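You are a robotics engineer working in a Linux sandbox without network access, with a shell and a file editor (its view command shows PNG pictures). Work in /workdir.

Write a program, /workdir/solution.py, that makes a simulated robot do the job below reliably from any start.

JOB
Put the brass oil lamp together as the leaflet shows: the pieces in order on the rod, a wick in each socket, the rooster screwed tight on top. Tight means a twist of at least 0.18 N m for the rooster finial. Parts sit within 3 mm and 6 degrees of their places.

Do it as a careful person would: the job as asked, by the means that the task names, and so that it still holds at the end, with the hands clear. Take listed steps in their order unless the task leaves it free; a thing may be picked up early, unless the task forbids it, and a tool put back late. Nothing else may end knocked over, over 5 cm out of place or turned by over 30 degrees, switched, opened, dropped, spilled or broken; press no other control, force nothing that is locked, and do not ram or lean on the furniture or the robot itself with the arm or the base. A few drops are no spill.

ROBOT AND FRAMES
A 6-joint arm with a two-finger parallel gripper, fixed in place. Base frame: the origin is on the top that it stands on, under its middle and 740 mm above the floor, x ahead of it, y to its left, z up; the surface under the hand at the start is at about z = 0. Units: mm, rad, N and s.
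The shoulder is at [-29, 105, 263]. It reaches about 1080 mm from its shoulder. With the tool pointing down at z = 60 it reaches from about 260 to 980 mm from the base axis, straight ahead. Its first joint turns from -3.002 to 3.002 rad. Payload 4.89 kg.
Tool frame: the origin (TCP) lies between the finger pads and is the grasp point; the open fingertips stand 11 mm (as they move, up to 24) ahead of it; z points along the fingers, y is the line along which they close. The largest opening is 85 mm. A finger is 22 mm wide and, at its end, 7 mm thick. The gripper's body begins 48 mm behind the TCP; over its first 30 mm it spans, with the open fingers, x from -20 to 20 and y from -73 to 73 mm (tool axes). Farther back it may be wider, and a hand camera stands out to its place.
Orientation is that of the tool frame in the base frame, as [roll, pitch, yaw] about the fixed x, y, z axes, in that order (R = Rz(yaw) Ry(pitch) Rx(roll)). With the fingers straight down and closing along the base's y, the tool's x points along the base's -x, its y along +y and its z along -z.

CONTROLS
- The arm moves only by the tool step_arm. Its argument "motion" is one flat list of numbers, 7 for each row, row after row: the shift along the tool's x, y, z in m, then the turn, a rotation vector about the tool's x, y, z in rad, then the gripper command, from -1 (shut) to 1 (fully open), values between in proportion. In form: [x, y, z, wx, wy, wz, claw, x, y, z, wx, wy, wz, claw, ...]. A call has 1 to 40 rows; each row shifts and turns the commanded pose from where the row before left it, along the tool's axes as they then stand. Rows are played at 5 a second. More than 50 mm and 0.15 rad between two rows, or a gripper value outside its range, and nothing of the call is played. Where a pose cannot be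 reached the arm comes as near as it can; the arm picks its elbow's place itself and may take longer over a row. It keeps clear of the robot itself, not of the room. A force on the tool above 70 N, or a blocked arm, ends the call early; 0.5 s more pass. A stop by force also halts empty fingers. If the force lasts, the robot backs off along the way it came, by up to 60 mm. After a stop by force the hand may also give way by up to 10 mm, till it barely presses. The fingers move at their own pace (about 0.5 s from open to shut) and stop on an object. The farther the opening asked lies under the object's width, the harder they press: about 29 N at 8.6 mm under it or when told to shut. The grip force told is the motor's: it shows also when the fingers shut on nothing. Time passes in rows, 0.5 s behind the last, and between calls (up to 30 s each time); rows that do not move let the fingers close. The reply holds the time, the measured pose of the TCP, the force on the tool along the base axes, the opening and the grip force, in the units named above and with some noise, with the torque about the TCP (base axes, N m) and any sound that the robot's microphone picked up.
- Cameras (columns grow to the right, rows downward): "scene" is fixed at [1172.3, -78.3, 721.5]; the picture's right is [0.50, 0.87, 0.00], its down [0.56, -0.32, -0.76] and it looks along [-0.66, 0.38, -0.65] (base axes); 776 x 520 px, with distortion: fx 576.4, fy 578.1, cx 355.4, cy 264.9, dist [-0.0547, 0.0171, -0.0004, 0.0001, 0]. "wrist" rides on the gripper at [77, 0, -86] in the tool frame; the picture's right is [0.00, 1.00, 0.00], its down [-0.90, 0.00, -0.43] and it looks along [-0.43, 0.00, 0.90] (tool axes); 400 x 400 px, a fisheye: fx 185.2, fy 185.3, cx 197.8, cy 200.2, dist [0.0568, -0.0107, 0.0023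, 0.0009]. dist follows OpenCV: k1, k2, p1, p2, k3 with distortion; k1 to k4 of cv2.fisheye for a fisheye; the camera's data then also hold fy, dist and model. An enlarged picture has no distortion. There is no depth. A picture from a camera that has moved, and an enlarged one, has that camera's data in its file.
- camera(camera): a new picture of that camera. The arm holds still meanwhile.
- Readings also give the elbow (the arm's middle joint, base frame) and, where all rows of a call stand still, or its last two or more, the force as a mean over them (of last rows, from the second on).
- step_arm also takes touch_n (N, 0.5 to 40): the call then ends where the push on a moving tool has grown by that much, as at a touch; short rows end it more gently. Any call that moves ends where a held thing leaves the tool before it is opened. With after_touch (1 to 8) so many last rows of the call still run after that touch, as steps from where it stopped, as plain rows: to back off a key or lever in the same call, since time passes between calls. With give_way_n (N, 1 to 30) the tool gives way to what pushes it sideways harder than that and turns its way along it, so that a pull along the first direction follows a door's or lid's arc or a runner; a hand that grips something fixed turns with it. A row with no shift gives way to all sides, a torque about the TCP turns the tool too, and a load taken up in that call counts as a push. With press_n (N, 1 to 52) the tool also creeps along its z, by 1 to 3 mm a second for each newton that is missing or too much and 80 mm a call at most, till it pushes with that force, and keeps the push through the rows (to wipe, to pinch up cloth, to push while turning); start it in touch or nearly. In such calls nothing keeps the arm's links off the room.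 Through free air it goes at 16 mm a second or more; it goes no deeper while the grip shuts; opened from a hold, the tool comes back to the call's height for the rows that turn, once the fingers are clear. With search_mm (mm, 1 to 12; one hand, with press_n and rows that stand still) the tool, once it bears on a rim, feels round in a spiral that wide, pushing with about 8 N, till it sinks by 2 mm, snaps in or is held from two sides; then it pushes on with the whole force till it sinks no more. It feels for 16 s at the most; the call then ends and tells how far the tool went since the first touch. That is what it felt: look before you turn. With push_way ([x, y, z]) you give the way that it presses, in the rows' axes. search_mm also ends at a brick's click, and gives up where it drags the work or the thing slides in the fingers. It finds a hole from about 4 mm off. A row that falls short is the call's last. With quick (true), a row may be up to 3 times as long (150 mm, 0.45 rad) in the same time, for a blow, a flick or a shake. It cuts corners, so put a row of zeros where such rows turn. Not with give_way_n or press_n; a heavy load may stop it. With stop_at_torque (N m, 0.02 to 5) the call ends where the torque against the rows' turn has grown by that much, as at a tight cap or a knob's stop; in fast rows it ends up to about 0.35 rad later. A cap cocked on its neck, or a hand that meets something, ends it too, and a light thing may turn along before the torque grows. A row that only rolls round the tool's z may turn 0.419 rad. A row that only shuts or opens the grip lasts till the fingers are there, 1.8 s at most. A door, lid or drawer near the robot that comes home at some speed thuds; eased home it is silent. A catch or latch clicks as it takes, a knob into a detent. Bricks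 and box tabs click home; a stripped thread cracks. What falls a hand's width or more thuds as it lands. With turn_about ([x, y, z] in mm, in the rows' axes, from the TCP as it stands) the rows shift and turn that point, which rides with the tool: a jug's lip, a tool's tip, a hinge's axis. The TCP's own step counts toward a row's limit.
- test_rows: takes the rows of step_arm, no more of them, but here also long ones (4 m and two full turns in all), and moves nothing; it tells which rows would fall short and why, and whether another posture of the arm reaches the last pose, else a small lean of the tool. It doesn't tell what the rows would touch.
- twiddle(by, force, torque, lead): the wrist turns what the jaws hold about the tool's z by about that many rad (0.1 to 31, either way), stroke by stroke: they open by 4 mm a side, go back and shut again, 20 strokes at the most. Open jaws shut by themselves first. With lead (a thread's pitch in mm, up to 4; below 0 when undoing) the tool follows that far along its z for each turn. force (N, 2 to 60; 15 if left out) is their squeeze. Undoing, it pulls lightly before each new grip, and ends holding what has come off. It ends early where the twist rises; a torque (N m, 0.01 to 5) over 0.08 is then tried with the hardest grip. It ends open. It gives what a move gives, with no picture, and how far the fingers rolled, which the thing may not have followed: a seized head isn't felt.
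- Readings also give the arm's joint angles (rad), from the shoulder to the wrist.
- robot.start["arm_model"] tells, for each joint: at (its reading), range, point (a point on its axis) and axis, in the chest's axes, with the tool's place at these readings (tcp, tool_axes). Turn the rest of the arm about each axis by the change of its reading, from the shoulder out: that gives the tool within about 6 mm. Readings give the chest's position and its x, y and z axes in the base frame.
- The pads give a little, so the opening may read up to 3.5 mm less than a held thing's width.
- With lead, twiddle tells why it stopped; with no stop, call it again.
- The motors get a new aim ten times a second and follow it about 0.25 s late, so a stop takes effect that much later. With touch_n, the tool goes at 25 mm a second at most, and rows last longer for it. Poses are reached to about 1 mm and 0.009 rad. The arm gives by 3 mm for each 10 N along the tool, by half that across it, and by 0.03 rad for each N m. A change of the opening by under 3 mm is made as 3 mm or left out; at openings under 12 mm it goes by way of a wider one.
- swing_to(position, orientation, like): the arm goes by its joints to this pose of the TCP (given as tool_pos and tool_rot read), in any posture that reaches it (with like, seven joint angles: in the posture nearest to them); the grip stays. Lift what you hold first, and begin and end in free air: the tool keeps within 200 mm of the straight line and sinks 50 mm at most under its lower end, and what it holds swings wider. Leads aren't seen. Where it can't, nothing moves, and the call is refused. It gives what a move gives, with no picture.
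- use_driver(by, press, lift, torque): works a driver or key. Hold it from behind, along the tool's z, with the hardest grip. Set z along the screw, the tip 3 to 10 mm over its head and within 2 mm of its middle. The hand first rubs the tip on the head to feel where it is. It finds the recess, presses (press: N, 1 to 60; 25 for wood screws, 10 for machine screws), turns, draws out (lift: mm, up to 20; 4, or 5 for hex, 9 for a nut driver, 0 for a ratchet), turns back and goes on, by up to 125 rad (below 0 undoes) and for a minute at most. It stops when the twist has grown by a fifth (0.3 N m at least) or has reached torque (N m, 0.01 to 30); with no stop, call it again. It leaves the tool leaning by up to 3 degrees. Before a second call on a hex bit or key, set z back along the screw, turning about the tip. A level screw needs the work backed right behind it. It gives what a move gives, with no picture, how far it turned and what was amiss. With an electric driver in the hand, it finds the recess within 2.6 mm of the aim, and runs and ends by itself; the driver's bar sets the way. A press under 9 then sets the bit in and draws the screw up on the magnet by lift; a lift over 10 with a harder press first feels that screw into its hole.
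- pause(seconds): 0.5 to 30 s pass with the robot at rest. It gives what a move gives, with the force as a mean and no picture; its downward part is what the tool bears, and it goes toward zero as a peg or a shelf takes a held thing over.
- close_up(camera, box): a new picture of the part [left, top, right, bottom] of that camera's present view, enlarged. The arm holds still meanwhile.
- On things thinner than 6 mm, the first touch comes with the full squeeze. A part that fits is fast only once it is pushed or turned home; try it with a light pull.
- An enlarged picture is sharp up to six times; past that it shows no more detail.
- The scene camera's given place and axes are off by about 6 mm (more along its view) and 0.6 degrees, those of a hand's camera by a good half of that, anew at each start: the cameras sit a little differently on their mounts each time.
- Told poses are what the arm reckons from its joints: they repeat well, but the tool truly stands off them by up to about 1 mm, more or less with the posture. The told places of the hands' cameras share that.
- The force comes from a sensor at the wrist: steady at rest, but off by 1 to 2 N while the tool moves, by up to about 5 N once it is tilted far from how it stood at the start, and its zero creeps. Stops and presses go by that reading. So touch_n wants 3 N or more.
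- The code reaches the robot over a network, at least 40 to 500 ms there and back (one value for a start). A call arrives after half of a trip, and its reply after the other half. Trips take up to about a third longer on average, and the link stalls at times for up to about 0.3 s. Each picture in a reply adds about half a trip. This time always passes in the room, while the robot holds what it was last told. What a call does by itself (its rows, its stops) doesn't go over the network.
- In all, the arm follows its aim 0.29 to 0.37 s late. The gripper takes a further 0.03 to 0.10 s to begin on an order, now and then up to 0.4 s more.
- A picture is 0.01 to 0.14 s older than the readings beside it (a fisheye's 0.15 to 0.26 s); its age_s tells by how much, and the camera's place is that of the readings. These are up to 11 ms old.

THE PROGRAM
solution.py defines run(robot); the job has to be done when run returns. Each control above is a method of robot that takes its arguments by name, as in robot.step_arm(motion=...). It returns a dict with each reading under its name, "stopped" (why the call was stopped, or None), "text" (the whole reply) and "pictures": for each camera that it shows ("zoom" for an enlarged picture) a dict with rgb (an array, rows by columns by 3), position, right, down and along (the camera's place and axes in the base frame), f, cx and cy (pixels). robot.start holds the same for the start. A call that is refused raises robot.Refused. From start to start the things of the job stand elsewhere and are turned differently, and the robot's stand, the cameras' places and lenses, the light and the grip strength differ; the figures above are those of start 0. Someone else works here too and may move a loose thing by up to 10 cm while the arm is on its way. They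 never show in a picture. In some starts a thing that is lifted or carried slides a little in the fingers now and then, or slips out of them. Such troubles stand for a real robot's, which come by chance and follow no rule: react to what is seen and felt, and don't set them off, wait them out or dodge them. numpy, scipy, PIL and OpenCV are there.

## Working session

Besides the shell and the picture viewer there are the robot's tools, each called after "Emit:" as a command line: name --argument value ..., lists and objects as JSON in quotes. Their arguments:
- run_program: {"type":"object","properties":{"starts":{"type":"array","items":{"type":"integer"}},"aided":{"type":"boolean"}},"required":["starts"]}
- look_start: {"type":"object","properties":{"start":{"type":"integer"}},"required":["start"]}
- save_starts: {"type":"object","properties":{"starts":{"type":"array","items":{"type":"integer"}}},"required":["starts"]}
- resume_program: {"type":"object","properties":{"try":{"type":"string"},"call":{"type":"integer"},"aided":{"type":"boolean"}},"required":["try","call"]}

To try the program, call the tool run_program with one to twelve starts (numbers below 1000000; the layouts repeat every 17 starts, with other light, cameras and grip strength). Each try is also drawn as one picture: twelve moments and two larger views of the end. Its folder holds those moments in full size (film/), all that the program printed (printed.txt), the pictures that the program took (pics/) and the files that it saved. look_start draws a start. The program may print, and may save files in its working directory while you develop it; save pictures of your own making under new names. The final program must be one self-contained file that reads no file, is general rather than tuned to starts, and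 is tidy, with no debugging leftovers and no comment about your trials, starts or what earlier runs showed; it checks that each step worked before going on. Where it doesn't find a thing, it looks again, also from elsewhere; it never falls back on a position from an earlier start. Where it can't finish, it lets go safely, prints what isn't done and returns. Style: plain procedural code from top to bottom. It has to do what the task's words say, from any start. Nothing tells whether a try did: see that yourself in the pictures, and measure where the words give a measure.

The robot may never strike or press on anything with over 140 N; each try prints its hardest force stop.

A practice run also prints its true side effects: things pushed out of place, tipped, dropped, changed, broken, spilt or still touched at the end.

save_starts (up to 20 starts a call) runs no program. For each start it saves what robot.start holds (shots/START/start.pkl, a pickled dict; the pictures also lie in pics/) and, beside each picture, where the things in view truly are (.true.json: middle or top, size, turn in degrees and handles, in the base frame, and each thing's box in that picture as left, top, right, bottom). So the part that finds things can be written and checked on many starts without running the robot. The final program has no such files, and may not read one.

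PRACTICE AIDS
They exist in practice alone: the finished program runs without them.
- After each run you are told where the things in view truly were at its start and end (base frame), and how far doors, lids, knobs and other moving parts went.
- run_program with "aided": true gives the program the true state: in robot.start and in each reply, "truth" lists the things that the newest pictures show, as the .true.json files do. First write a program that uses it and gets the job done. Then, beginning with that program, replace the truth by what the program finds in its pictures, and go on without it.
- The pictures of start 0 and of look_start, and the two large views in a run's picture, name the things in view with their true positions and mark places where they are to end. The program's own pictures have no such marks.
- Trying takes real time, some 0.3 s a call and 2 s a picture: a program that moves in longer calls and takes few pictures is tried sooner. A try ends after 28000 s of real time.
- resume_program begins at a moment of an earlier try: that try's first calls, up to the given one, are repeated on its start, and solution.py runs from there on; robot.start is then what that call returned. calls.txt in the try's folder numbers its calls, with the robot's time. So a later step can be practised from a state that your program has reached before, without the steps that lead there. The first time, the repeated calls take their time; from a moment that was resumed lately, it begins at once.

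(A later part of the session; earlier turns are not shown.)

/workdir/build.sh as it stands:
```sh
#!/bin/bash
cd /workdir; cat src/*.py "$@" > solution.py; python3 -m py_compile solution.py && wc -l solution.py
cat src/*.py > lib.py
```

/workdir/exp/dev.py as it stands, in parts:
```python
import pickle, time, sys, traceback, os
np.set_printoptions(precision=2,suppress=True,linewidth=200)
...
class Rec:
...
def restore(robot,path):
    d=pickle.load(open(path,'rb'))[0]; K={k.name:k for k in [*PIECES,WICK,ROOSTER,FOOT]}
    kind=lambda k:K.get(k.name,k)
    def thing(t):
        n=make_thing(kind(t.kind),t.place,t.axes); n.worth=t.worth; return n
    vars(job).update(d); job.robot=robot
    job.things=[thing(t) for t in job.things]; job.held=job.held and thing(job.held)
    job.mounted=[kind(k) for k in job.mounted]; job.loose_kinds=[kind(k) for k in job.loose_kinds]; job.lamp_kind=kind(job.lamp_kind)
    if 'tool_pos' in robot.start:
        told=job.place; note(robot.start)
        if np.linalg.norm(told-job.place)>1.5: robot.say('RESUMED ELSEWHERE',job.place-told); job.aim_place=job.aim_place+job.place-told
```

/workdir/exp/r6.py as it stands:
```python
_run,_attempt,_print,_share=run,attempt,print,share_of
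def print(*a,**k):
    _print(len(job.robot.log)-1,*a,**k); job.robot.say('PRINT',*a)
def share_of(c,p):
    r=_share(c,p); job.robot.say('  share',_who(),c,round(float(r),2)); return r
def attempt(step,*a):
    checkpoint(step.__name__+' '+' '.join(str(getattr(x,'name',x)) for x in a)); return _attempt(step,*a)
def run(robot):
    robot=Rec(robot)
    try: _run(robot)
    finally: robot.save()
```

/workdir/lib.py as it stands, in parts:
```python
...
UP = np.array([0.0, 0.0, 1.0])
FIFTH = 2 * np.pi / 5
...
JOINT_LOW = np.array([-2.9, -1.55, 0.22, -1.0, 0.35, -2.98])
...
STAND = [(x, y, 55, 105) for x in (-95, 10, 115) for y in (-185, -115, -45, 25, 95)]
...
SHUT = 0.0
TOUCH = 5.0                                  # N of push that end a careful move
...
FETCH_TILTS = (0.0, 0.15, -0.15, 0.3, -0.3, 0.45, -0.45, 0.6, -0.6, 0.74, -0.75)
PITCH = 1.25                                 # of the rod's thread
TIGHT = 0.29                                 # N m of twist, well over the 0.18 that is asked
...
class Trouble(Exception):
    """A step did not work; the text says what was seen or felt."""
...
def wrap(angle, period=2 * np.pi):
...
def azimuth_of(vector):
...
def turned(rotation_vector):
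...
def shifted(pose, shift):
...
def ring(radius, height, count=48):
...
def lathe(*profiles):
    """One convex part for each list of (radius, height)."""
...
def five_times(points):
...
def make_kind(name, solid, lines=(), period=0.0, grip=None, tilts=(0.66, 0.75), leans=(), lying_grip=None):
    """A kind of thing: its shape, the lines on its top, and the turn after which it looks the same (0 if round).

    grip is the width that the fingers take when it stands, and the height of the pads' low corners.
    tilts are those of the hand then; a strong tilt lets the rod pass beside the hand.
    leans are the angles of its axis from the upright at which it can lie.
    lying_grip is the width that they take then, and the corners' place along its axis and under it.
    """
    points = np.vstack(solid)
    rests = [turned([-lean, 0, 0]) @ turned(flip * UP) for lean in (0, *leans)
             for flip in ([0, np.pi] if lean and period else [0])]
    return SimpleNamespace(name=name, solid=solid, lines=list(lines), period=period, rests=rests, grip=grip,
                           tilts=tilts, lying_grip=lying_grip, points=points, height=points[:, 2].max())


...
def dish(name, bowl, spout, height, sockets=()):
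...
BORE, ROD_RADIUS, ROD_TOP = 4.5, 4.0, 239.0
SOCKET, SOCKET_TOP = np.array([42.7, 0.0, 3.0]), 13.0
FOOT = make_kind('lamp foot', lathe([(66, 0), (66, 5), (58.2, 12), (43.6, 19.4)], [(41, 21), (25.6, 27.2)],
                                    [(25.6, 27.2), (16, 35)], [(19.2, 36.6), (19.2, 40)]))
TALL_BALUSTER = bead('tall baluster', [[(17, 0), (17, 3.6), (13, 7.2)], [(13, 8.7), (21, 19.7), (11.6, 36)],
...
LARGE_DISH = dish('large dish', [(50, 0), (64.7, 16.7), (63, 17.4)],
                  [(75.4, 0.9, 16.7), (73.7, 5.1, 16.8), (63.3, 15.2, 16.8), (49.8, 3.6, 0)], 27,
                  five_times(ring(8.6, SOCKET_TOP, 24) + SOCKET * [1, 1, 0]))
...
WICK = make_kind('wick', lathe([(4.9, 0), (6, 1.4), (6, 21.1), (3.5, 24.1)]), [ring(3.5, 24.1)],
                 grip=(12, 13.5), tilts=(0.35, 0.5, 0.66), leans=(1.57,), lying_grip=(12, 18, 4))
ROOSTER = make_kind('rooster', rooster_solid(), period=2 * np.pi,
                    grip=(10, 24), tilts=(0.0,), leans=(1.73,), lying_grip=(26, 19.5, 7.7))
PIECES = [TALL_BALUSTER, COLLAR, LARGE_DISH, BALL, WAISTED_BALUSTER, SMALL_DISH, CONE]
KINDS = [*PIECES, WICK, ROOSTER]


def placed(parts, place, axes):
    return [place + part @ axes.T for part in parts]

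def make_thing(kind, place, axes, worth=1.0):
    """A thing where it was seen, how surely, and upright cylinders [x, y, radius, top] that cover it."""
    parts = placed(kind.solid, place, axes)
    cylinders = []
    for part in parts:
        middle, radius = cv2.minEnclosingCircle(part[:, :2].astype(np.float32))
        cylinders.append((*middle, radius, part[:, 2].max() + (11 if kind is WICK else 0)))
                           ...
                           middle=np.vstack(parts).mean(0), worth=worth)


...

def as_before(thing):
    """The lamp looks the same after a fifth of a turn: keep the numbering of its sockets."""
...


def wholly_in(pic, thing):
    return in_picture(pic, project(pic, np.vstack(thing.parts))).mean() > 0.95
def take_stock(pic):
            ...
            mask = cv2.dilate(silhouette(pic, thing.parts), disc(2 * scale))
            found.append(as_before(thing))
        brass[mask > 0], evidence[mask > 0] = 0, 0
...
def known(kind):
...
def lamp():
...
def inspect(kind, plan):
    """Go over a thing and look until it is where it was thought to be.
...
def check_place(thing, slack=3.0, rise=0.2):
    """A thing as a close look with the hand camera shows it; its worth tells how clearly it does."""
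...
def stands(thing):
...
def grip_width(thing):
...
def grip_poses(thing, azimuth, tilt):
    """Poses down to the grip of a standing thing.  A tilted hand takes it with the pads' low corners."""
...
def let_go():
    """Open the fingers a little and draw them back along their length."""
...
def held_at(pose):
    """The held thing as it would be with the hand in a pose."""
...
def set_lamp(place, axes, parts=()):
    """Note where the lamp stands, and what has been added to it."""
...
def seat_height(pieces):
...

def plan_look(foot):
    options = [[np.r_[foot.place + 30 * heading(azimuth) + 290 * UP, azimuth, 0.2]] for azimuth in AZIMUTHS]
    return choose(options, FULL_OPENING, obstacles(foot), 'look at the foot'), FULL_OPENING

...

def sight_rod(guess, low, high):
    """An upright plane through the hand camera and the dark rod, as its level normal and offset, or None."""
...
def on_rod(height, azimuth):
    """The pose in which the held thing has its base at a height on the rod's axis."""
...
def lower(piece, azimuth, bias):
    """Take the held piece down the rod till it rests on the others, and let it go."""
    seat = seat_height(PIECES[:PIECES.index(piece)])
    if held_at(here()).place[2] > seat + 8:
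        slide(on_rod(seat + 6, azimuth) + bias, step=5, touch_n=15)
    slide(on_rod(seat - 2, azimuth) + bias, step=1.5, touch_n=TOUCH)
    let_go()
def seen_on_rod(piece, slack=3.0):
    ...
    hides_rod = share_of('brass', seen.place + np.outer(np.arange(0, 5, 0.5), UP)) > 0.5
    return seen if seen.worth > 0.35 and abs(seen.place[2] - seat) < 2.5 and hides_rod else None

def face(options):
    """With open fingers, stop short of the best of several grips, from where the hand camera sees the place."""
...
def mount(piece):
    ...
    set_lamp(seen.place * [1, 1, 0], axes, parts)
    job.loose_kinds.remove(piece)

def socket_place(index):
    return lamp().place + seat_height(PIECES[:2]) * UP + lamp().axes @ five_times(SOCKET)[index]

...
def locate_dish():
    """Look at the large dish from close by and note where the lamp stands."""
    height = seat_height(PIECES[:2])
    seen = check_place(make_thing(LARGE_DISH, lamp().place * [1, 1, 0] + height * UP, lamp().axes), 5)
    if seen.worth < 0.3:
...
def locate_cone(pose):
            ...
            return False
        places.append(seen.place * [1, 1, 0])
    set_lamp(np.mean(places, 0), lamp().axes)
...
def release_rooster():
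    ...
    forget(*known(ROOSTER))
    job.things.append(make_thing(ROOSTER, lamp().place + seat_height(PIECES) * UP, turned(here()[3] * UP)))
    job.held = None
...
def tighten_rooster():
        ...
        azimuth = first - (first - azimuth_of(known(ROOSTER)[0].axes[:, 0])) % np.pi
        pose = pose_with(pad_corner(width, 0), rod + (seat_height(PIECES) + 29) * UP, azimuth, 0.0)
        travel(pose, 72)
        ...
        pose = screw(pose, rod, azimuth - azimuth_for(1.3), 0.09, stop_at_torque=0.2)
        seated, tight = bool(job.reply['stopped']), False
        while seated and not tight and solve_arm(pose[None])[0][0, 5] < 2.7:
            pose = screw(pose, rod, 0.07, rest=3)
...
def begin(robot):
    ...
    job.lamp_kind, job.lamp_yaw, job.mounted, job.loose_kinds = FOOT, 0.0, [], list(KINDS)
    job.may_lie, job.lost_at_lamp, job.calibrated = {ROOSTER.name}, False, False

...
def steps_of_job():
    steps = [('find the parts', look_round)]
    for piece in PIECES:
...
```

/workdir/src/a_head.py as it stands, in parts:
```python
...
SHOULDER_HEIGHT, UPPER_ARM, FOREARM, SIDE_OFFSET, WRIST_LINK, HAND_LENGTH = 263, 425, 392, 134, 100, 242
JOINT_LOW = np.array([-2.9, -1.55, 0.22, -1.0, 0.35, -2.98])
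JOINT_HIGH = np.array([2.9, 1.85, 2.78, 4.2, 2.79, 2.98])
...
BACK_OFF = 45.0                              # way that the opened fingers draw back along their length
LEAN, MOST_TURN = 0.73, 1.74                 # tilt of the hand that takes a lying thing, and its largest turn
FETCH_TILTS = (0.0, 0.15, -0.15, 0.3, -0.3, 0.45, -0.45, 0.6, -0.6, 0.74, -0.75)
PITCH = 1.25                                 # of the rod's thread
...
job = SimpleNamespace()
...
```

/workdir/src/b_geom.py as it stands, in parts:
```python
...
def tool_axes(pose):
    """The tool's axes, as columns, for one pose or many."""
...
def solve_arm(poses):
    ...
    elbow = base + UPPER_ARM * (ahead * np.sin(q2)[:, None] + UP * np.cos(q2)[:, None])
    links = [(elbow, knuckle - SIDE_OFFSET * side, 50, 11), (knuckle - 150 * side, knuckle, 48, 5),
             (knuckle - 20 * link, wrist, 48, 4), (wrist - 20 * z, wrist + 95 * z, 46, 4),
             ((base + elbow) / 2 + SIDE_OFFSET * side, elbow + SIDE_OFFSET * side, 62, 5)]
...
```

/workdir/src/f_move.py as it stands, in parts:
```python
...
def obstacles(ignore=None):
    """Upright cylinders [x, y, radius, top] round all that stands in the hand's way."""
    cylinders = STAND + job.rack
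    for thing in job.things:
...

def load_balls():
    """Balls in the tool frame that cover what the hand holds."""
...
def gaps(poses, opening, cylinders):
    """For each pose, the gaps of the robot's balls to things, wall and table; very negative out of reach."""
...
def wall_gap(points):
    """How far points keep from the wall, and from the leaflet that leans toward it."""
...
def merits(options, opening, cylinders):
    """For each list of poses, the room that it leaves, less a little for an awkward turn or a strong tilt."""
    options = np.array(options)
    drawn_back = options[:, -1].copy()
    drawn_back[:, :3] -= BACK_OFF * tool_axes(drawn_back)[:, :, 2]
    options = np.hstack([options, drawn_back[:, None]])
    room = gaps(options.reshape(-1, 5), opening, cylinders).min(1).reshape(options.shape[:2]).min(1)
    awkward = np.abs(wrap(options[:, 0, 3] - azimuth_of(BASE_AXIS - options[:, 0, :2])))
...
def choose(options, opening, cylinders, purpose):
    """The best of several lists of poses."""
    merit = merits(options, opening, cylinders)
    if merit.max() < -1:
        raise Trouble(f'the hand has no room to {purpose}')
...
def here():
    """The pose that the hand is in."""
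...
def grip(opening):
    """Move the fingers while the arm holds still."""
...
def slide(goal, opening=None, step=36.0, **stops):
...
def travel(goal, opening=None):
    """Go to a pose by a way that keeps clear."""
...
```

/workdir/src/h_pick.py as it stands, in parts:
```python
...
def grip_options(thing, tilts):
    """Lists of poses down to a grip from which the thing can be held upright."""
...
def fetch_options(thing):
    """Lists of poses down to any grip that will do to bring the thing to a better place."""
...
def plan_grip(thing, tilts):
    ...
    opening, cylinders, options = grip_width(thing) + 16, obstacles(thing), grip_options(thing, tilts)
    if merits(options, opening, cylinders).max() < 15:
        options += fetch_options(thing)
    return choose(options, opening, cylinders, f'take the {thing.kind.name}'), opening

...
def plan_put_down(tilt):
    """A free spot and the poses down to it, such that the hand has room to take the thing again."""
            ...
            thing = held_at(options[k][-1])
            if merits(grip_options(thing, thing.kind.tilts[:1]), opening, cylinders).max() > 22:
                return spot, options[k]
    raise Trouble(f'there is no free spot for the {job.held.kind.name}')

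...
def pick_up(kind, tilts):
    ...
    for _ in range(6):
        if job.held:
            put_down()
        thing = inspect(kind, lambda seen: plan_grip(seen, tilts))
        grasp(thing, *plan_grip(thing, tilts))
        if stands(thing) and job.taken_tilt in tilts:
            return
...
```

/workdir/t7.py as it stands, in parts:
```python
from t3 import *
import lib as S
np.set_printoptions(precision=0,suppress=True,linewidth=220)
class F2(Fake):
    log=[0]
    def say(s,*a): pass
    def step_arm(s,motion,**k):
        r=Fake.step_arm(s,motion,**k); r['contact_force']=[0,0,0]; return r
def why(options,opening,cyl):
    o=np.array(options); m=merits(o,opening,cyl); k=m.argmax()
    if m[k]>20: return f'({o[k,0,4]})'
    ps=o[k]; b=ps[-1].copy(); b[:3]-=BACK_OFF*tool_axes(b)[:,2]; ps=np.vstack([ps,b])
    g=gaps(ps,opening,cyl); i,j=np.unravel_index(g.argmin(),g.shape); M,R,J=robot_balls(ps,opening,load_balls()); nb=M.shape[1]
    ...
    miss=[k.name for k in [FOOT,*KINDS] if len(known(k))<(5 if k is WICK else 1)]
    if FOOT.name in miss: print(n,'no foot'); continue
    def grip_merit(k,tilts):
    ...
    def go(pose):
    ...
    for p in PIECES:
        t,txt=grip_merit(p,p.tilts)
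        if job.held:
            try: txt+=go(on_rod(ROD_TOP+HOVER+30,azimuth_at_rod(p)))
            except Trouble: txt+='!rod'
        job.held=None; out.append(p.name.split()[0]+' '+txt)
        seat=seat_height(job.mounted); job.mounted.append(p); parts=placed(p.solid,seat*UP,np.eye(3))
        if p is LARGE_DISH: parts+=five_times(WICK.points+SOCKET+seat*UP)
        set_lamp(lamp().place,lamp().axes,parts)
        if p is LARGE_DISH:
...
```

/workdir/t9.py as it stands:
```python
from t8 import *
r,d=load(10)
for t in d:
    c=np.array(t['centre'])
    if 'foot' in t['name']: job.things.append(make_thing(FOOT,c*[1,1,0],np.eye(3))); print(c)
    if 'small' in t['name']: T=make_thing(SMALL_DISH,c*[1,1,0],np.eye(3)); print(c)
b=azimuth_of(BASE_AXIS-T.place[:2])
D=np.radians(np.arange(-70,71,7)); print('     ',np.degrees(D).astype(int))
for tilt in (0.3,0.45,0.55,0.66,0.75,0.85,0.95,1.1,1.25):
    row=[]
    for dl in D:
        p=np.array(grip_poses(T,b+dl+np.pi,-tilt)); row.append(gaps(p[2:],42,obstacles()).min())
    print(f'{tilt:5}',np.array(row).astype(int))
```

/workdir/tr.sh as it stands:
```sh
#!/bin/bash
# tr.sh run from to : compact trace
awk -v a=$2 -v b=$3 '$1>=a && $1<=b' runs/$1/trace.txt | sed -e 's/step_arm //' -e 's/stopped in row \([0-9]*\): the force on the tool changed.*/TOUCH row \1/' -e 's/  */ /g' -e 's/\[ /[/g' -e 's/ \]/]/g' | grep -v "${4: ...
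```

```bash
cd /workdir && python3 - <<'EOF'
s=open('t9.py').read()
s=s[:s.index("D=np.radians")]+'''import lib
lib.JOINT_LOW[2]=0.15
D=np.radians(np.arange(-30,31,3)); print('     ',np.degrees(D).astype(int))
for tilt in np.arange(0.44,0.72,0.02):
    row=[]
    for dl in D:
        p=np.array(grip_poses(T,b+dl,tilt)); row.append(gaps(p,42,obstacles()).min())
    print(f'{tilt:.2f}',np.array(row).astype(int))
'''
open('t9.py','w').write(s)
EOF
python3 t9.py
```

```text
[ 801. -205.  119.]
[1076. -191.   12.]
      [-29 -27 -24 -21 -18 -14 -12  -9  -6  -3   0   3   6   9  12  14  18  21  24  27  29]
0.44 [-500 -500 -500 -500 -500 -500 -500 -500 -500 -500 -500 -500 -500 -500 -500 -500 -500 -500 -500 -500 -500]
0.46 [-500 -500 -500 -500 -500 -500 -500 -500 -500 -500 -500 -500 -500 -500 -500 -500 -500 -500 -500 -500 -500]
0.48 [-500 -500 -500 -500 -500 -500 -500 -500 -500 -500 -500 -500 -500 -500 -500 -500 -500 -500 -500 -500 -500]
0.50 [-500 -500 -500 -500 -500 -500 -500 -500 -500 -500 -500 -500 -500 -500 -500 -500 -500 -500 -500 -500 -500]
0.52 [-500 -500 -500 -500 -500 -500 -500 -500 -500 -500 -500 -500 -500 -500 -500 -500 -500 -500 -500 -500 -500]
0.54 [-500 -500 -500 -500 -500 -500 -500  -22  -16  -11  -10  -11  -10   -8   -6 -500 -500 -500 -500 -500 -500]
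0.56 [-500 -500 -500 -500 -500  -34  -28  -22  -16  -12  -14  -14  -13  -11   -8   -6   -5 -500 -500 -500 -500]
0.58 [-500 -500 -500 -500  -41  -35  -29  -22  -16  -15  -17  -18  -17  -14  -11   -9   -9   -7   -4 -500 -500]
0.60 [-500 -500 -500  -48  -42  -35  -29  -22  -17  -18  -21  -21  -20  -17  -13  -13  -12  -10   -8   -9 -500]
0.62 [-500 -500  -53  -49  -42  -35  -28  -22  -20  -22  -24  -24  -23  -20  -16  -16  -16  -13  -11  -13  -13]
0.64 [-500  -46  -52  -49  -42  -35  -28  -25  -22  -25  -27  -28  -26  -22  -19  -20  -19  -16  -14  -16  -16]
0.66 [-500  -44  -49  -47  -41  -34  -28  -28  -25  -28  -30  -31  -28  -24  -22  -23  -22  -19  -18  -19  -20]
0.68 [-36 -43 -47 -45 -40 -33 -31 -30 -27 -30 -34 -34 -31 -26 -26 -26 -25 -21 -21 -23 -23]
0.70 [-35 -41 -44 -43 -38 -32 -34 -33 -29 -33 -37 -37 -33 -27 -29 -29 -27 -23 -24 -26 -26]
```

```bash
cd /workdir && python3 - <<'EOF'
def sub(path,old,new,count=1):
    s=open(path).read(); assert old in s,(path,old); open(path,'w').write(s.replace(old,new,count))
sub('src/a_head.py',"FETCH_TILTS = (0.0, 0.15, -0.15, 0.3, -0.3, 0.45, -0.45, 0.6, -0.6, 0.74, -0.75)","FETCH_TILTS = 0.04 * np.arange(-19, 19)")
sub('src/a_head.py',"-1.55, 0.22,","-1.55, 0.16,")
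sub('src/b_geom.py',"knuckle, 48, 5),\n             (knuckle - 20 * link, wrist, 48, 4)","knuckle, 44, 6),\n             (knuckle - 20 * link, wrist, 44, 5)")
sub('src/f_move.py',"""    drawn_back = options[:, -1].copy()
    drawn_back[:, :3] -= BACK_OFF * tool_axes(drawn_back)[:, :, 2]
    options = np.hstack([options, drawn_back[:, None]])
""","""    if job.held:
        drawn_back = options[:, -1:].copy()
        drawn_back[..., :3] -= BACK_OFF * tool_axes(drawn_back)[..., 2]
        options = np.hstack([options, drawn_back])
""")
sub('src/f_move.py',"merit.max() < -1:","merit.max() < -4:")
sub('src/h_pick.py',"""    if merits(options, opening, cylinders).max() < 15:
        options += fetch_options(thing)
""","""    merit = merits(options, opening, cylinders).max()
    if merit < 16 and merits(fetch_options(thing), opening, cylinders).max() > merit + 6:
        options = fetch_options(thing)
""")
sub('src/h_pick.py',"""            if merits(grip_options(thing, thing.kind.tilts[:1]), opening, cylinders).max() > 22:
                return spot, options[k]
""","""            held, job.held = job.held, None
            again, job.held = merits(grip_options(thing, thing.kind.tilts[:1]), opening, cylinders).max(), held
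            if again > 22:
                return spot, options[k]
""")
s=open('t7.py').read()
s=s.replace("ps=np.vstack([ps,b])","ps=ps")
s=s.replace("""        t,txt=grip_merit(p,p.tilts)
        if job.held:""","""        t,txt=grip_merit(p,p.tilts)
        if job.held and job.taken_tilt not in p.tilts:
            try: txt+=go(plan_put_down(job.taken_tilt)[1][1])
            except Trouble: txt+='!put'
        elif job.held:""")
open('t7.py','w').write(s)
EOF
./build.sh exp/dev.py exp/r6.py; time (timeout 560 python3 t7.py 4 7 8 3 > v/a.txt 2>&1 &  timeout 560 python3 t7.py 10 11 14 > v/b.txt 2>&1; wait); cat v/a.txt v/b.txt
```

```text
1672 solution.py
4 [] tall 36|flat 34|large 33|w 12/15<wall pose4 ball31 at [599.   7. 137.] tilt -0.04>>26|w 31>26|w 32>26|w 34>28|w 34>27|ball 33|waisted 31|small 34|cone 17|rooster -12/32(0.0)|-500/33(0.0)|spin 91
7 [] tall 33|flat 33|large 33|w 32>27|w 35>28|w 34>27|w 33>25|w 32>26|ball 33|waisted 33|small 34|cone 33|rooster -81/13<wall pose4 ballA20 at [496. 500. 256.] tilt -0.32>|-31/20(-0.12)|spin 91
8 [] tall 32|flat 33|large 32|w 30>26|w 31>26|w 24>26|w 32>25|w 34>28|ball 32|waisted 33|small 34|cone 32|rooster -500/31(0.0)|-70/34(0.0)|spin 79
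3 [] tall 33|flat 32|large 33|w 21>25|w 32>26|w 31>26|w 35>25|w 35>26|ball 30|waisted 32|small 33|cone 32|rooster 17|32|spin 91
10 [] tall 34|flat 29|large 34|w 32>26|w 30>14|w 24>27|w 35>28|w 30>28|ball 34|waisted 31|small -26/-17<thing pose4 ballA15 at [ 844. -211.  182.] tilt -0.60>!!|cone 33|rooster -500/29(-0.24)|-50/31(-0.08)|spin 85
11 [] tall 34|flat 34|large 33|w 32>20|w 35>22|w 35>27|w 30>24|w 31>26|ball 33|waisted 33|small 34|cone 32|rooster -500/27(0.16)|-61/30(0.12)|spin 55
14 [] tall 34|flat 33|large 33|w 31>28|w 32>26|w 33>25|w 28>27|w 32>28|ball 33|waisted 33|small 32|cone 31|rooster -38/27(-0.32)|30|spin 80
real	0m24.240s
user	0m42.310s
sys	0m0.329s
```

```bash
cd /workdir && grep -n "lamp_kind\|set_lamp\|job.mounted" src/*.py | cut -c1-170
```

```text
src/f_move.py:9:            if thing.kind is job.lamp_kind:
src/g_look.py:132:    for kind in [job.lamp_kind, *job.loose_kinds]:
src/g_look.py:162:    if thing.kind is job.lamp_kind and thing.kind.period:
src/h_pick.py:8:    return find(job.lamp_kind)
src/i_build.py:3:def set_lamp(place, axes, parts=()):
src/i_build.py:5:    old, job.lamp_yaw = job.lamp_kind, azimuth_of(axes[:, 0])
src/i_build.py:7:        period = FIFTH if LARGE_DISH in job.mounted else 0.0
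src/i_build.py:8:        job.lamp_kind = make_kind('lamp', old.solid + list(parts), period=period)
src/i_build.py:9:    job.things = [thing for thing in job.things if thing.kind is not old] + [make_thing(job.lamp_kind, place, axes)]
src/i_build.py:62:    low = max(high - 25, seat_height(job.mounted) + 3)
src/i_build.py:70:            set_lamp(place, lamp().axes)
src/i_build.py:72:    forget(*known(job.lamp_kind))
src/i_build.py:83:    heights = np.linspace(ROD_TOP + 45, seat_height(job.mounted), 6)
src/i_build.py:185:    seat = seat_height(job.mounted)
src/i_build.py:186:    job.mounted.append(piece)
src/i_build.py:190:    set_lamp(seen.place * [1, 1, 0], axes, parts)
src/i_build.py:217:        forget(*known(job.lamp_kind))
src/i_build.py:219:    set_lamp(seen.place * [1, 1, 0], turned((job.lamp_yaw + wrap(azimuth_of(seen.axes[:, 0]) - job.lamp_yaw, FIFTH)) * UP))
src/j_screw.py:23:            forget(*known(job.lamp_kind))
src/j_screw.py:26:    set_lamp(np.mean(places, 0), lamp().axes)
src/j_screw.py:94:        set_lamp(rod + 0.07 * push, lamp().axes)
src/z_run.py:14:    job.lamp_kind, job.lamp_yaw, job.mounted, job.loose_kinds = FOOT, 0.0, [], list(KINDS)
src/z_run.py:35:    at_lamp = any(np.linalg.norm(thing.place[:2] - job.place[:2]) < 110 for thing in known(job.lamp_kind))
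```

```bash
cd /workdir && python3 - <<'EOF'
import re,glob
def sub(path,old,new,count=1):
    s=open(path).read(); assert old in s,(path,old); open(path,'w').write(s.replace(old,new,count))
# shapes
sub('src/c_shapes.py',"points=points, height=points[:, 2].max())","points=points, height=points[:, 2].max(), seat=0.0)")
sub('src/c_shapes.py',"""FOOT = make_kind('lamp foot', lathe([(66, 0), (66, 5), (58.2, 12), (43.6, 19.4)], [(41, 21), (25.6, 27.2)],
                                    [(25.6, 27.2), (16, 35)], [(19.2, 36.6), (19.2, 40)]))""","""FOOT = make_kind('lamp', lathe([(66, 0), (66, 5), (58.2, 12), (43.6, 19.4)], [(41, 21), (25.6, 27.2)],
                               [(25.6, 27.2), (16, 35)], [(19.2, 36.6), (19.2, 40)]), grip=(8, 46))""")
sub('src/c_shapes.py',"""KINDS = [*PIECES, WICK, ROOSTER]
""","""KINDS = [*PIECES, WICK, ROOSTER]
for under, upon in zip([FOOT, *PIECES], [*PIECES, ROOSTER]):
    upon.seat = under.seat + under.height
""")
sub('src/c_shapes.py',"""def make_thing(""","""def lamp_with(pieces):
    \"\"\"The kind of the lamp with these pieces on its rod; the wicks count with the large dish.\"\"\"
    solid = [part + piece.seat * UP for piece in [FOOT, *pieces] for part in piece.solid]
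    if LARGE_DISH not in pieces:
        return make_kind('lamp', solid)
    return make_kind('lamp', solid + five_times(WICK.points + SOCKET + LARGE_DISH.seat * UP), period=FIFTH)


def make_thing(""")
sub('src/c_shapes.py',"    cylinders = []\n","    cylinders = [(*place[:2], ROD_RADIUS + 1, ROD_TOP + 1)] if kind.name == 'lamp' else []\n")
s=open('src/f_move.py').read()
a=s.index("    cylinders = STAND + job.rack"); b=s.index("def load_balls")
s=s[:a]+"    return STAND + job.rack + [cylinder for thing in job.things if thing is not ignore for cylinder in thing.cylinders]\n\n\n"+s[b:]
open('src/f_move.py','w').write(s)
s=open('src/i_build.py').read()
a=s.index("def set_lamp"); b=s.index("def plan_look")
s=s[:a]+'''def set_lamp(place, axes):
    """Note where the lamp stands."""
    job.things = [thing for thing in job.things if thing.kind.name != 'lamp']
    job.things.append(make_thing(job.lamp_kind, place * [1, 1, 0], axes))
    job.lamp_yaw = azimuth_of(axes[:, 0])


def seated(piece):
    """The piece as it stands in its place on the rod."""
    return make_thing(piece, lamp().place * [1, 1, 0] + piece.seat * UP, lamp().axes)


'''+s[b:]
s=s.replace('''def sight_rod(''','''def room_round_lamp(place):
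    """The room for the hand at the piece that is hardest to get at, with the lamp growing on a place."""
    rooms = []
    for count, piece in enumerate([*PIECES, ROOSTER]):
        cylinders = STAND + make_thing(lamp_with(PIECES[:count]), place, np.eye(3)).cylinders
        for thing in known(piece):
            room = merits(grip_options(thing, piece.tilts), grip_width(thing) + 16, cylinders).max()
            if room < 16:
                room = merits(fetch_options(thing), grip_width(thing) + 16, cylinders).max()
            rooms.append(room)
    return min(rooms, default=100)


def make_room():
    """If the lamp would bar the arm's way to a piece, slide its foot a little aside by the rod."""
    foot = lamp()
    room = room_round_lamp(foot.place)
    if room > 0:
        return
    places = [place for place in foot.place + ring(FOOT_SHIFT, 0, 8) if wall_gap(place) > 80
              and all(np.hypot(place[0] - x, place[1] - y) > radius + 72 for x, y, radius, _ in obstacles(foot))]
    rooms = [room_round_lamp(place) for place in places]
    if max(rooms, default=room) < room + 10:
        return
    shift, rod = places[np.argmax(rooms)] - foot.place, foot.cylinders[:1]
    poses = choose(grip_options(foot, [0.66]), 36, obstacles(foot) + rod, 'take the rod')
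    travel(poses[0], 36)
    if not slide(poses[-1], touch_n=TOUCH):
        raise Trouble('the rod is not between the open fingers')
    grip(SHUT)
    job.held_width, job.foot_moved = job.width, True
    slide(shifted(poses[-1], shift), step=4)
    set_lamp(foot.place + shift, foot.axes)
    let_go()
    inspect(FOOT, plan_look)


def sight_rod(''',1)
s=s.replace("seat_height(job.mounted) + 3","job.held.kind.seat + 3").replace("ROD_TOP + 45, seat_height(job.mounted), 6","ROD_TOP + 45, piece.seat, 6")
s=s.replace('''    seat = seat_height(PIECES[:PIECES.index(piece)])
    if held_at(here()).place[2] > seat + 8:
        slide(on_rod(seat + 6, azimuth) + bias, step=5, touch_n=15)
    slide(on_rod(seat - 2, azimuth)''','''    if held_at(here()).place[2] > piece.seat + 8:
        slide(on_rod(piece.seat + 6, azimuth) + bias, step=5, touch_n=15)
    slide(on_rod(piece.seat - 2, azimuth)''')
s=s.replace('''    seat = seat_height(PIECES[:PIECES.index(piece)])
    seen = check_place(make_thing(piece, lamp().place * [1, 1, 0] + seat * UP, lamp().axes), slack, rise=2)''','''    seen = check_place(seated(piece), slack, rise=2)''').replace("abs(seen.place[2] - seat)","abs(seen.place[2] - piece.seat)")
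s=s.replace('''    seat = seat_height(PIECES[:PIECES.index(piece)])
    face(grip_options(make_thing(piece, lamp().place * [1, 1, 0] + seat * UP, np.eye(3)), piece.tilts[:1]))''','''    face(grip_options(seated(piece), piece.tilts[:1]))''')
a=s.index("    seat = seat_height(job.mounted)\n"); b=s.index("    job.loose_kinds.remove")
s=s[:a]+'''    axes = seen.axes if piece is LARGE_DISH else lamp().axes
    job.lamp_kind = lamp_with(PIECES[:PIECES.index(piece) + 1])
    set_lamp(seen.place, axes)
'''+s[b:]
s=s.replace('''    height = seat_height(PIECES[:2])
    seen = check_place(make_thing(LARGE_DISH, lamp().place * [1, 1, 0] + height * UP, lamp().axes), 5)''','''    seen = check_place(seated(LARGE_DISH), 5)''')
s=s.replace("seat_height(PIECES[:2])","LARGE_DISH.seat")
s=s.replace("    set_lamp(seen.place * [1, 1, 0], turned((job.lamp_yaw + wrap(azimuth_of(seen.axes[:, 0]) - job.lamp_yaw, FIFTH)) * UP))","    set_lamp(seen.place, as_numbered(seen.axes))")
s=s.replace("obstacles(foot), 'look at the foot')","obstacles(), 'look at the foot')")
s=s.replace("    room = room_round_lamp(foot.place)\n    if room > 0:","    room = room_round_lamp(foot.place)\n    if room > 0 or job.foot_moved:")
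open('src/i_build.py','w').write(s)
s=open('src/g_look.py').read()
a=s.index("def as_before"); b=s.index("def wholly_in")
s=s[:a]+'''def as_numbered(axes):
    """The lamp looks the same after a fifth of a turn: the axes that keep the numbering of its sockets."""
    return turned((job.lamp_yaw + wrap(azimuth_of(axes[:, 0]) - job.lamp_yaw, FIFTH)) * UP)


'''+s[b:]
s=s.replace("            found.append(as_before(thing))","            found.append(thing)\n            if thing.kind is job.lamp_kind:\n                thing.axes = as_numbered(thing.axes)")
open('src/g_look.py','w').write(s)
s=open('src/j_screw.py').read()
s=s.replace("lamp().place + seat_height(PIECES) * UP, turned","seated(ROOSTER).place, turned").replace("(seat_height(PIECES) + 29)","(ROOSTER.seat + 29)").replace("seen.place * [1, 1, 0])","seen.place)")
s=s.replace("        seated, tight = bool(job.reply['stopped']), False\n        while seated and","        is_down, tight = bool(job.reply['stopped']), False\n        while is_down and")
open('src/j_screw.py','w').write(s)
sub('src/z_run.py',"job.lamp_kind, job.lamp_yaw, job.mounted, job.loose_kinds = FOOT, 0.0, [], list(KINDS)","job.lamp_kind, job.lamp_yaw, job.loose_kinds = FOOT, 0.0, list(KINDS)")
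sub('src/z_run.py',"job.may_lie, job.lost_at_lamp, job.calibrated = {ROOSTER.name}, False, False","job.may_lie = {ROOSTER.name}\n    job.lost_at_lamp = job.calibrated = job.foot_moved = False")
sub('src/z_run.py',"steps = [('find the parts', look_round)]","steps = [('find the parts', look_round), ('make room round the foot', make_room)]")
sub('src/a_head.py',"PITCH = 1.25","FOOT_SHIFT = 38.0                            # how far the foot is slid aside where it is in the way\nPITCH = 1.25")
sub('exp/dev.py',"    job.mounted=[kind(k) for k in job.mounted]; job.loose_kinds=[kind(k) for k in job.loose_kinds]; job.lamp_kind=kind(job.lamp_kind)","    job.loose_kinds=[kind(k) for k in job.loose_kinds]")
sub('exp/dev.py',"    vars(job).update(d); job.robot=robot\n","    vars(job).update(d); job.robot=robot; n=len(KINDS)-len(job.loose_kinds); K['lamp']=job.lamp_kind=lamp_with(PIECES[:n]) if n else FOOT\n")
s=open('t7.py').read()
a=s.index("        seat=seat_height"); b=s.index("        if p is LARGE_DISH:\n")
s=s[:a]+"        L=lamp(); job.lamp_kind=lamp_with(PIECES[:PIECES.index(p)+1]); set_lamp(L.place,L.axes)\n"+s[b:]
s=s.replace("    if FOOT.name in miss: print(n,'no foot'); continue","    t0=time.time(); S.inspect=lambda *a:None; p0=lamp().place; rm=room_round_lamp(p0); make_room(); out.append(f'room {rm:.0f} shift {lamp().place-p0} {time.time()-t0:.1f}s')")
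open('t7.py','w').write(s)
EOF
grep -n seat_height src/*.py; ./build.sh exp/dev.py exp/r6.py; python3 -m pyflakes lib.py 2>&1 | head; time (timeout 560 python3 t7.py $(seq 0 8) > v/a.txt 2>&1 &  timeout 560 python3 t7.py $(seq 9 16) > v/b.txt 2>&1; wait); cat v/a.txt v/b.txt | sed 's/<[^>]*>//g'
```

```text
1707 solution.py
python3.13: No module named pyflakes
0 [] room 28 shift [0. 0. 0.] 0.4s|tall 35|flat 28|large 33|w 29>26|w 33>26|w 34>27|w 34>28|w 35>27|ball 32|waisted 32|small 34|cone 32|rooster 31|-32/33(0.0)|spin 92
1 [] room 32 shift [0. 0. 0.] 0.4s|tall 35|flat 33|large 33|w 22>26|w 34>26|w 32>27|w 31>28|w 32>27|ball 33|waisted 33|small 33|cone 32|rooster 32|-32/33(0.0)|spin 91
2 [] room 28 shift [0. 0. 0.] 0.4s|tall 33|flat 30|large 33|w 33>27|w 25>24|w 32>25|w 34>28|w 35>28|ball 32|waisted 31|small 34|cone 33|rooster 31|-11/31(0.0)|spin 93
3 [] room 17 shift [0. 0. 0.] 0.4s|tall 33|flat 32|large 33|w 21>25|w 32>26|w 31>26|w 35>25|w 35>26|ball 30|waisted 32|small 33|cone 32|rooster 17|32|spin 91
4 [] room 13 shift [0. 0. 0.] 1.8s|tall 36|flat 34|large 33|w 12/15>26|w 31>26|w 32>26|w 34>28|w 34>27|ball 33|waisted 31|small 34|cone 17|rooster -12/32(0.0)|-500/33(0.0)|spin 91
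5 [] room 30 shift [0. 0. 0.] 0.4s|tall 34|flat 33|large 33|w 33>24|w 33>26|w 34>27|w 35>28|w 35>25|ball 27|waisted 32|small 34|cone 32|rooster 30|-23/26(-0.4)|spin 70
6 [] room 33 shift [0. 0. 0.] 0.4s|tall 34|flat 32|large 33|w 31>27|w 29>26|w 30>25|w 34>27|w 35>28|ball 33|waisted 33|small 33|cone 34|rooster 33|-500/33(0.0)|spin 92
7 [] room 13 shift [0. 0. 0.] 0.5s|tall 33|flat 33|large 33|w 32>27|w 35>28|w 34>27|w 33>25|w 32>26|ball 33|waisted 33|small 34|cone 33|rooster -81/13|-31/20(-0.12)|spin 91
8 [] room 31 shift [0. 0. 0.] 0.4s|tall 32|flat 33|large 32|w 30>26|w 31>26|w 24>26|w 32>25|w 34>28|ball 32|waisted 33|small 34|cone 32|rooster -500/31(0.0)|-70/34(0.0)|spin 79
9 [] room 31 shift [0. 0. 0.] 0.4s|tall 35|flat 33|large 33|w 33>28|w 20>28|w 34>27|w 32>24|w 32>24|ball 32|waisted 34|small 34|cone 33|rooster 31|33|spin 91
10 [] room -17 shift [-27.  27.   0.] 8.3s|tall 34|flat 29|large 34|w 32>26|w 30>22|w 35>26|w 24>28|w 30>28|ball 34|waisted 31|small -4/18|cone 31|rooster -500/29(-0.24)|-50/31(-0.08)|spin 85
11 [] room 26 shift [0. 0. 0.] 0.4s|tall 34|flat 34|large 33|w 32>20|w 35>22|w 35>27|w 30>24|w 31>26|ball 33|waisted 33|small 34|cone 32|rooster -500/27(0.16)|-61/30(0.12)|spin 55
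12 [] room 31 shift [0. 0. 0.] 0.4s|tall 35|flat 31|large 33|w 26>26|w 32>26|w 32>27|w 34>28|w 35>27|ball 32|waisted 31|small 33|cone 33|rooster 31|32|spin 92
13 [] room 31 shift [0. 0. 0.] 0.3s|tall 33|flat 33|large 33|w 32>26|w 33>27|w 35>28|w 33>27|w 35>26|ball 33|waisted 34|small 34|cone 33|rooster 31|31|spin 93
14 [] room 27 shift [0. 0. 0.] 0.5s|tall 34|flat 33|large 33|w 31>28|w 32>26|w 33>25|w 28>27|w 32>28|ball 33|waisted 33|small 32|cone 31|rooster -38/27(-0.32)|30|spin 80
15 [] room 28 shift [0. 0. 0.] 0.5s|tall 33|flat 32|large 33|w 31>28|w 33>28|w 29>27|w 29>24|w 34>26|ball 28|waisted 31|small 34|cone 33|rooster -8/30(0.04)|32|spin 88
16 [] room 32 shift [0. 0. 0.] 0.4s|tall 36|flat 34|large 33|w 32>26|w 26>26|w 33>27|w 35>28|w 35>27|ball 33|waisted 33|small 33|cone 32|rooster -500/34(0.0)|-25/32(0.0)|spin 90
real	0m54.944s
user	1m42.468s
sys	0m0.449s
```

```bash
cd /workdir && sed -i 's/FOOT_SHIFT = 38.0/FOOT_SHIFT = 40.0/' src/a_head.py && ./build.sh exp/dev.py exp/r6.py
```

```text
1707 solution.py
```

Emit:
run_program --starts '[10]' --aided true

```text
start 10: the program crashed; ended at 0 s after 0 calls; force stops 0; side effects: none; picture: runs/021_start10/film.png
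truly, at the start (base frame, mm): oil lamp foot middle [801.0, -205.0, 119.0], turned -68.0 degrees; tall baluster middle [816.0, 64.0, 24.0], turned 178.0 degrees; flat lamp collar middle [1068.0, -28.0, 7.0], turned 75.0 degrees; large oil dish middle [555.0, -91.0, 14.0], turned -21.0 degrees; ball bead middle [626.0, 45.0, 13.0], turned 62.0 degrees; waisted baluster middle [973.0, -166.0, 16.0], turned 107.0 degrees; small oil dish middle [1076.0, -191.0, 12.0], turned 58.0 degrees; cone bead middle [792.0, -72.0, 10.0], turned -112.0 degrees; lamp wick middle [853.0, -45.0, 18.0], turned 161.0 degrees; lamp wick middle [767.0, 26.0, 18.0], turned -120.0 degrees; lamp wick middle [811.0, -16.0, 18.0], turned -15.0 degrees; lamp wick middle [908.0, 54.0, 18.0], turned 23.0 degrees; lamp wick middle [933.0, 20.0, 18.0], turned -110.0 degrees; rooster finial middle [895.0, 216.0, 10.0], turned 94.0 degrees
truly, at the end (base frame, mm): oil lamp foot middle [801.0, -205.0, 119.0], turned -68.0 degrees; tall baluster middle [816.0, 64.0, 24.0], turned 178.0 degrees; flat lamp collar middle [1068.0, -28.0, 7.0], turned 75.0 degrees; large oil dish middle [555.0, -91.0, 14.0], turned -21.0 degrees; ball bead middle [626.0, 45.0, 13.0], turned 62.0 degrees; waisted baluster middle [973.0, -166.0, 16.0], turned 107.0 degrees; small oil dish middle [1076.0, -191.0, 12.0], turned 58.0 degrees; cone bead middle [792.0, -72.0, 10.0], turned -112.0 degrees; lamp wick middle [853.0, -45.0, 18.0], turned 161.0 degrees; lamp wick middle [767.0, 26.0, 18.0], turned -120.0 degrees; lamp wick middle [811.0, -16.0, 18.0], turned -15.0 degrees; lamp wick middle [908.0, 54.0, 18.0], turned 23.0 degrees; lamp wick middle [933.0, 20.0, 18.0], turned -110.0 degrees; rooster finial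 middle [895.0, 216.0, 10.0], turned 94.0 degrees
~~~^^^^^^^^^^^^^^^^^^^^^^^^^^^^^^^^^^^^^^^
  File "solution.py", line 1699, in print
    _print(len(job.robot.log)-1,*a,**k); job.robot.say('PRINT',*a)
                                         ~~~~~~~~~~~~~^^^^^^^^^^^^
  File "solution.py", line 1661, in say
    def say(s,*a): print(len(s.log)-1,*a,file=s.out,flush=True)
                   ~~~~~^^^^^^^^^^^^^^^^^^^^^^^^^^^^^^^^^^^^^^^
  File "solution.py", line 1699, in print
    _print(len(job.robot.log)-1,*a,**k); job.robot.say('PRINT',*a)
                                         ~~~~~~~~~~~~~^^^^^^^^^^^^
  File "solution.py", line 1661, in say
    def say(s,*a): print(len(s.log)-1,*a,file=s.out,flush=True)
                   ~~~~~^^^^^^^^^^^^^^^^^^^^^^^^^^^^^^^^^^^^^^^
  File "solution.py", line 1699, in print
    _print(len(job.robot.log)-1,*a,**k); job.robot.say('PRINT',*a)
                                         ~~~~~~~~~~~~~^^^^^^^^^^^^
  File "solution.py", line 1661, in say
    def say(s,*a): print(len(s.log)-1,*a,file=s.out,flush=True)
                   ~~~~~^^^^^^^^^^^^^^^^^^^^^^^^^^^^^^^^^^^^^^^
  File "solution.py", line 1699, in print
    _print(len(job.robot.log)-1,*a,**k); job.robot.say('PRINT',*a)
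                                         ~~~~~~~~~~~~~^^^^^^^^^^^^
  File "solution.py", line 1661, in say
    def say(s,*a): print(len(s.log)-1,*a,file=s.out,flush=True)
                   ~~~~~^^^^^^^^^^^^^^^^^^^^^^^^^^^^^^^^^^^^^^^
  File "solution.py", line 1699, in print
    _print(len(job.robot.log)-1,*a,**k); job.robot.say('PRINT',*a)
                                         ~~~~~~~~~~~~~^^^^^^^^^^^^
  File "solution.py", line 1661, in say
    def say(s,*a): print(len(s.log)-1,*a,file=s.out,flush=True)
                   ~~~~~^^^^^^^^^^^^^^^^^^^^^^^^^^^^^^^^^^^^^^^
  File "solution.py", line 1699, in print
    _print(len(job.robot.log)-1,*a,**k); job.robot.say('PRINT',*a)
                                         ~~~~~~~~~~~~~^^^^^^^^^^^^
  File "solution.py", line 1661, in say
    def say(s,*a): print(len(s.log)-1,*a,file=s.out,flush=True)
                   ~~~~~^^^^^^^^^^^^^^^^^^^^^^^^^^^^^^^^^^^^^^^
  File "solution.py", line 1699, in print
    _print(len(job.robot.log)-1,*a,**k); job.robot.say('PRINT',*a)
                                         ~~~~~~~~~~~~~^^^^^^^^^^^^
  File "solution.py", line 1661, in say
    def say(s,*a): print(len(s.log)-1,*a,file=s.out,flush=True)
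                   ~~~~~^^^^^^^^^^^^^^^^^^^^^^^^^^^^^^^^^^^^^^^
RecursionError: maximum recursion depth exceeded
```

```bash
cd /workdir && sed -i "s/    def say(s,\*a): print(/    def say(s,*a): builtins.print(/; s/^import pickle, time/import builtins, pickle, time/" exp/dev.py && ./build.sh exp/dev.py exp/r6.py
```

```text
1707 solution.py
```

Emit:
run_program --starts '[10]' --aided true

```text
start 10: the program ran to its end; ended at 1270 s after 613 calls; force stops 0; side effects: none; picture: runs/022_start10/film.png
truly, at the start (base frame, mm): oil lamp foot middle [801.0, -205.0, 119.0], turned -68.0 degrees; tall baluster middle [816.0, 64.0, 24.0], turned 178.0 degrees; flat lamp collar middle [1068.0, -28.0, 7.0], turned 75.0 degrees; large oil dish middle [555.0, -91.0, 14.0], turned -21.0 degrees; ball bead middle [626.0, 45.0, 13.0], turned 62.0 degrees; waisted baluster middle [973.0, -166.0, 16.0], turned 107.0 degrees; small oil dish middle [1076.0, -191.0, 12.0], turned 58.0 degrees; cone bead middle [792.0, -72.0, 10.0], turned -112.0 degrees; lamp wick middle [853.0, -45.0, 18.0], turned 161.0 degrees; lamp wick middle [767.0, 26.0, 18.0], turned -120.0 degrees; lamp wick middle [811.0, -16.0, 18.0], turned -15.0 degrees; lamp wick middle [908.0, 54.0, 18.0], turned 23.0 degrees; lamp wick middle [933.0, 20.0, 18.0], turned -110.0 degrees; rooster finial middle [895.0, 216.0, 10.0], turned 94.0 degrees
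truly, at the end (base frame, mm): oil lamp foot middle [762.0, -184.0, 119.0], turned -102.0 degrees; tall baluster middle [761.0, -183.0, 64.0], turned 136.0 degrees; large oil dish middle [757.0, -186.0, 114.0], turned -66.0 degrees; ball bead middle [762.0, -183.0, 141.0], turned -17.0 degrees; waisted baluster middle [762.0, -184.0, 170.0], turned 2.0 degrees; small oil dish middle [762.0, -187.0, 197.0], turned 6.0 degrees; cone bead middle [762.0, -183.0, 219.0], turned -36.0 degrees; lamp wick middle [804.0, -192.0, 123.0], turned 1.0 degrees; lamp wick middle [784.0, -147.0, 123.0], turned 163.0 degrees; lamp wick middle [733.0, -152.0, 123.0], turned -93.0 degrees; lamp wick middle [767.0, -227.0, 123.0], turned 110.0 degrees; lamp wick middle [723.0, -201.0, 123.0], turned 2.0 degrees; rooster finial middle [763.0, -183.0, 261.0], turned -145.0 degrees
36 Trouble: the tall baluster is not between the open fingers.
517 Trouble: the rooster does not catch on the thread.
613 The lamp is assembled and the rooster is tight.
```

```bash
cd /workdir; grep "CHECKPOINT\|PRINT" runs/022_start10/trace.txt | cut -c1-150
```

```text
0 CHECKPOINT look_round 
19 CHECKPOINT make_room 
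27 CHECKPOINT mount tall baluster
36 PRINT Trouble: the tall baluster is not between the open fingers.
76 CHECKPOINT mount flat collar
120 CHECKPOINT mount large dish
150 CHECKPOINT set_wick 0
175 CHECKPOINT set_wick 1
199 CHECKPOINT set_wick 2
224 CHECKPOINT set_wick 3
248 CHECKPOINT set_wick 4
272 CHECKPOINT mount ball bead
301 CHECKPOINT mount waisted baluster
331 CHECKPOINT mount small dish
380 CHECKPOINT mount cone bead
410 CHECKPOINT start_rooster 
517 PRINT Trouble: the rooster does not catch on the thread.
553 CHECKPOINT tighten_rooster 
612 CHECKPOINT park 
613 PRINT The lamp is assembled and the rooster is tight.
```

```bash
cd /workdir
cp solution.py v/sol_022.py; ./tr.sh 022_start10 19 40 " rec \|share_" 200
```

```text
19 CHECKPOINT make_room 
20 travel<make_room t 29.2 n 6 [794.9 -200.9 189.5] err [0.4 -0.5 0.] F [-0.1 -0.2 2.3] T [0.04 0.09 0.02] w 36.3 
21 make_room<attempt t 35.2 n 6 [795. -200.3 69.2] err [0.5 0.1 -0.3] F [0.1 0. 1.6] T [0.03 0.11 0.01] w 36.3 
22 grip<make_room t 36.8 n 2 [794.6 -200.8 69.4] err [0.1 -0.4 -0.1] F [-0.8 -1.4 2.] T [0.09 0.22 -0.04] w 7.9 
23 make_room<attempt t 40.2 n 13 [767.4 -173.1 69.5] err [1.2 -0.9 0.] F [2.6 -3.6 1.3] T [0.05 0.05 0.] w 7.9 
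24 grip<let_go t 42.0 n 2 [767.4 -173.1 69.5] err [1.2 -0.9 0.] F [0.2 -0.6 1.1] T [0.09 0.09 0.05] w 19.6 
25 let_go<make_room t 43.9 n 6 [741.8 -163.2 104.] err [0.4 0.2 -0.9] F [0. 0.2 1.4] T [0.03 0.14 0.] w 19.6 
26 travel<inspect t 46.3 n 8 [743.8 -169.2 289.7] err [-0.1 0.4 -0.3] F [-0.5 0.2 0.8] T [0. -0.03 -0.01] w 84.7 
27 CHECKPOINT mount tall baluster
28 travel<inspect t 50.3 n 12 [812.6 62.7 181.2] err [1.1 0.7 -0.8] F [0.3 0.4 1.7] T [-0.04 0.09 0.] w 39.6 
30 travel<grasp t 52.6 n 4 [810.1 61.1 181.2] err [1.7 0.1 -0.8] F [-0.3 0.8 1.2] T [-0.15 0.1 -0.05] w 39.6 
31 grasp<pick_up t 57.2 n 5 [809.4 61.5 96.2] err [1. 0.5 -0.8] F [-0.4 0.5 1.7] T [-0.09 0.05 -0.04] w 39.6 
32 settle<grasp t 59.1 n 3 [809.2 61.6 77.8] err [0.8 0.6 -0.2] F [-0.2 0.5 1.3] T [-0.11 0.07 -0.04] w 39.6 
33 settle<grasp t 60.7 n 3 [808.5 61. 68.7] err [1. 0.5 -0.7] F [-0.5 0.3 1.3] T [-0.07 0.02 -0.02] w 39.6 
34 settle<grasp t 62.0 n 3 [808.7 60.9 64.8] err [1.4 0.2 -0.3] F [-0. 0.3 1.4] T [-0.07 0.06 -0.02] w 39.6 
35 settle<grasp t 63.4 n 3 [807.7 61.5 61.3] err [0.8 0.6 -1.] F [-0.5 0.3 1.4] T [-0.12 0.03 -0.06] w 39.6 
36 fit check_place<grasp tall baluster [811.11 61.69 -0.19] d [-4.43 -1.9 -0.15] turn [0. 0. 0.] share 0.12
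36 PRINT Trouble: the tall baluster is not between the open fingers.
37 recover<attempt t 67.2 n 9 [807.9 61. 121.9] err [0.2 -0.4 0.1] F [-0.2 0.4 0.6] T [-0.1 0.05 -0.05] w 39.6 
38 travel<park t 70.2 n 11 [694.4 87.2 401.1] err [0.7 -2.7 1.1] F [-1. 0. 0.6] T [-0.01 -0.03 -0.01] w 39.6 
```

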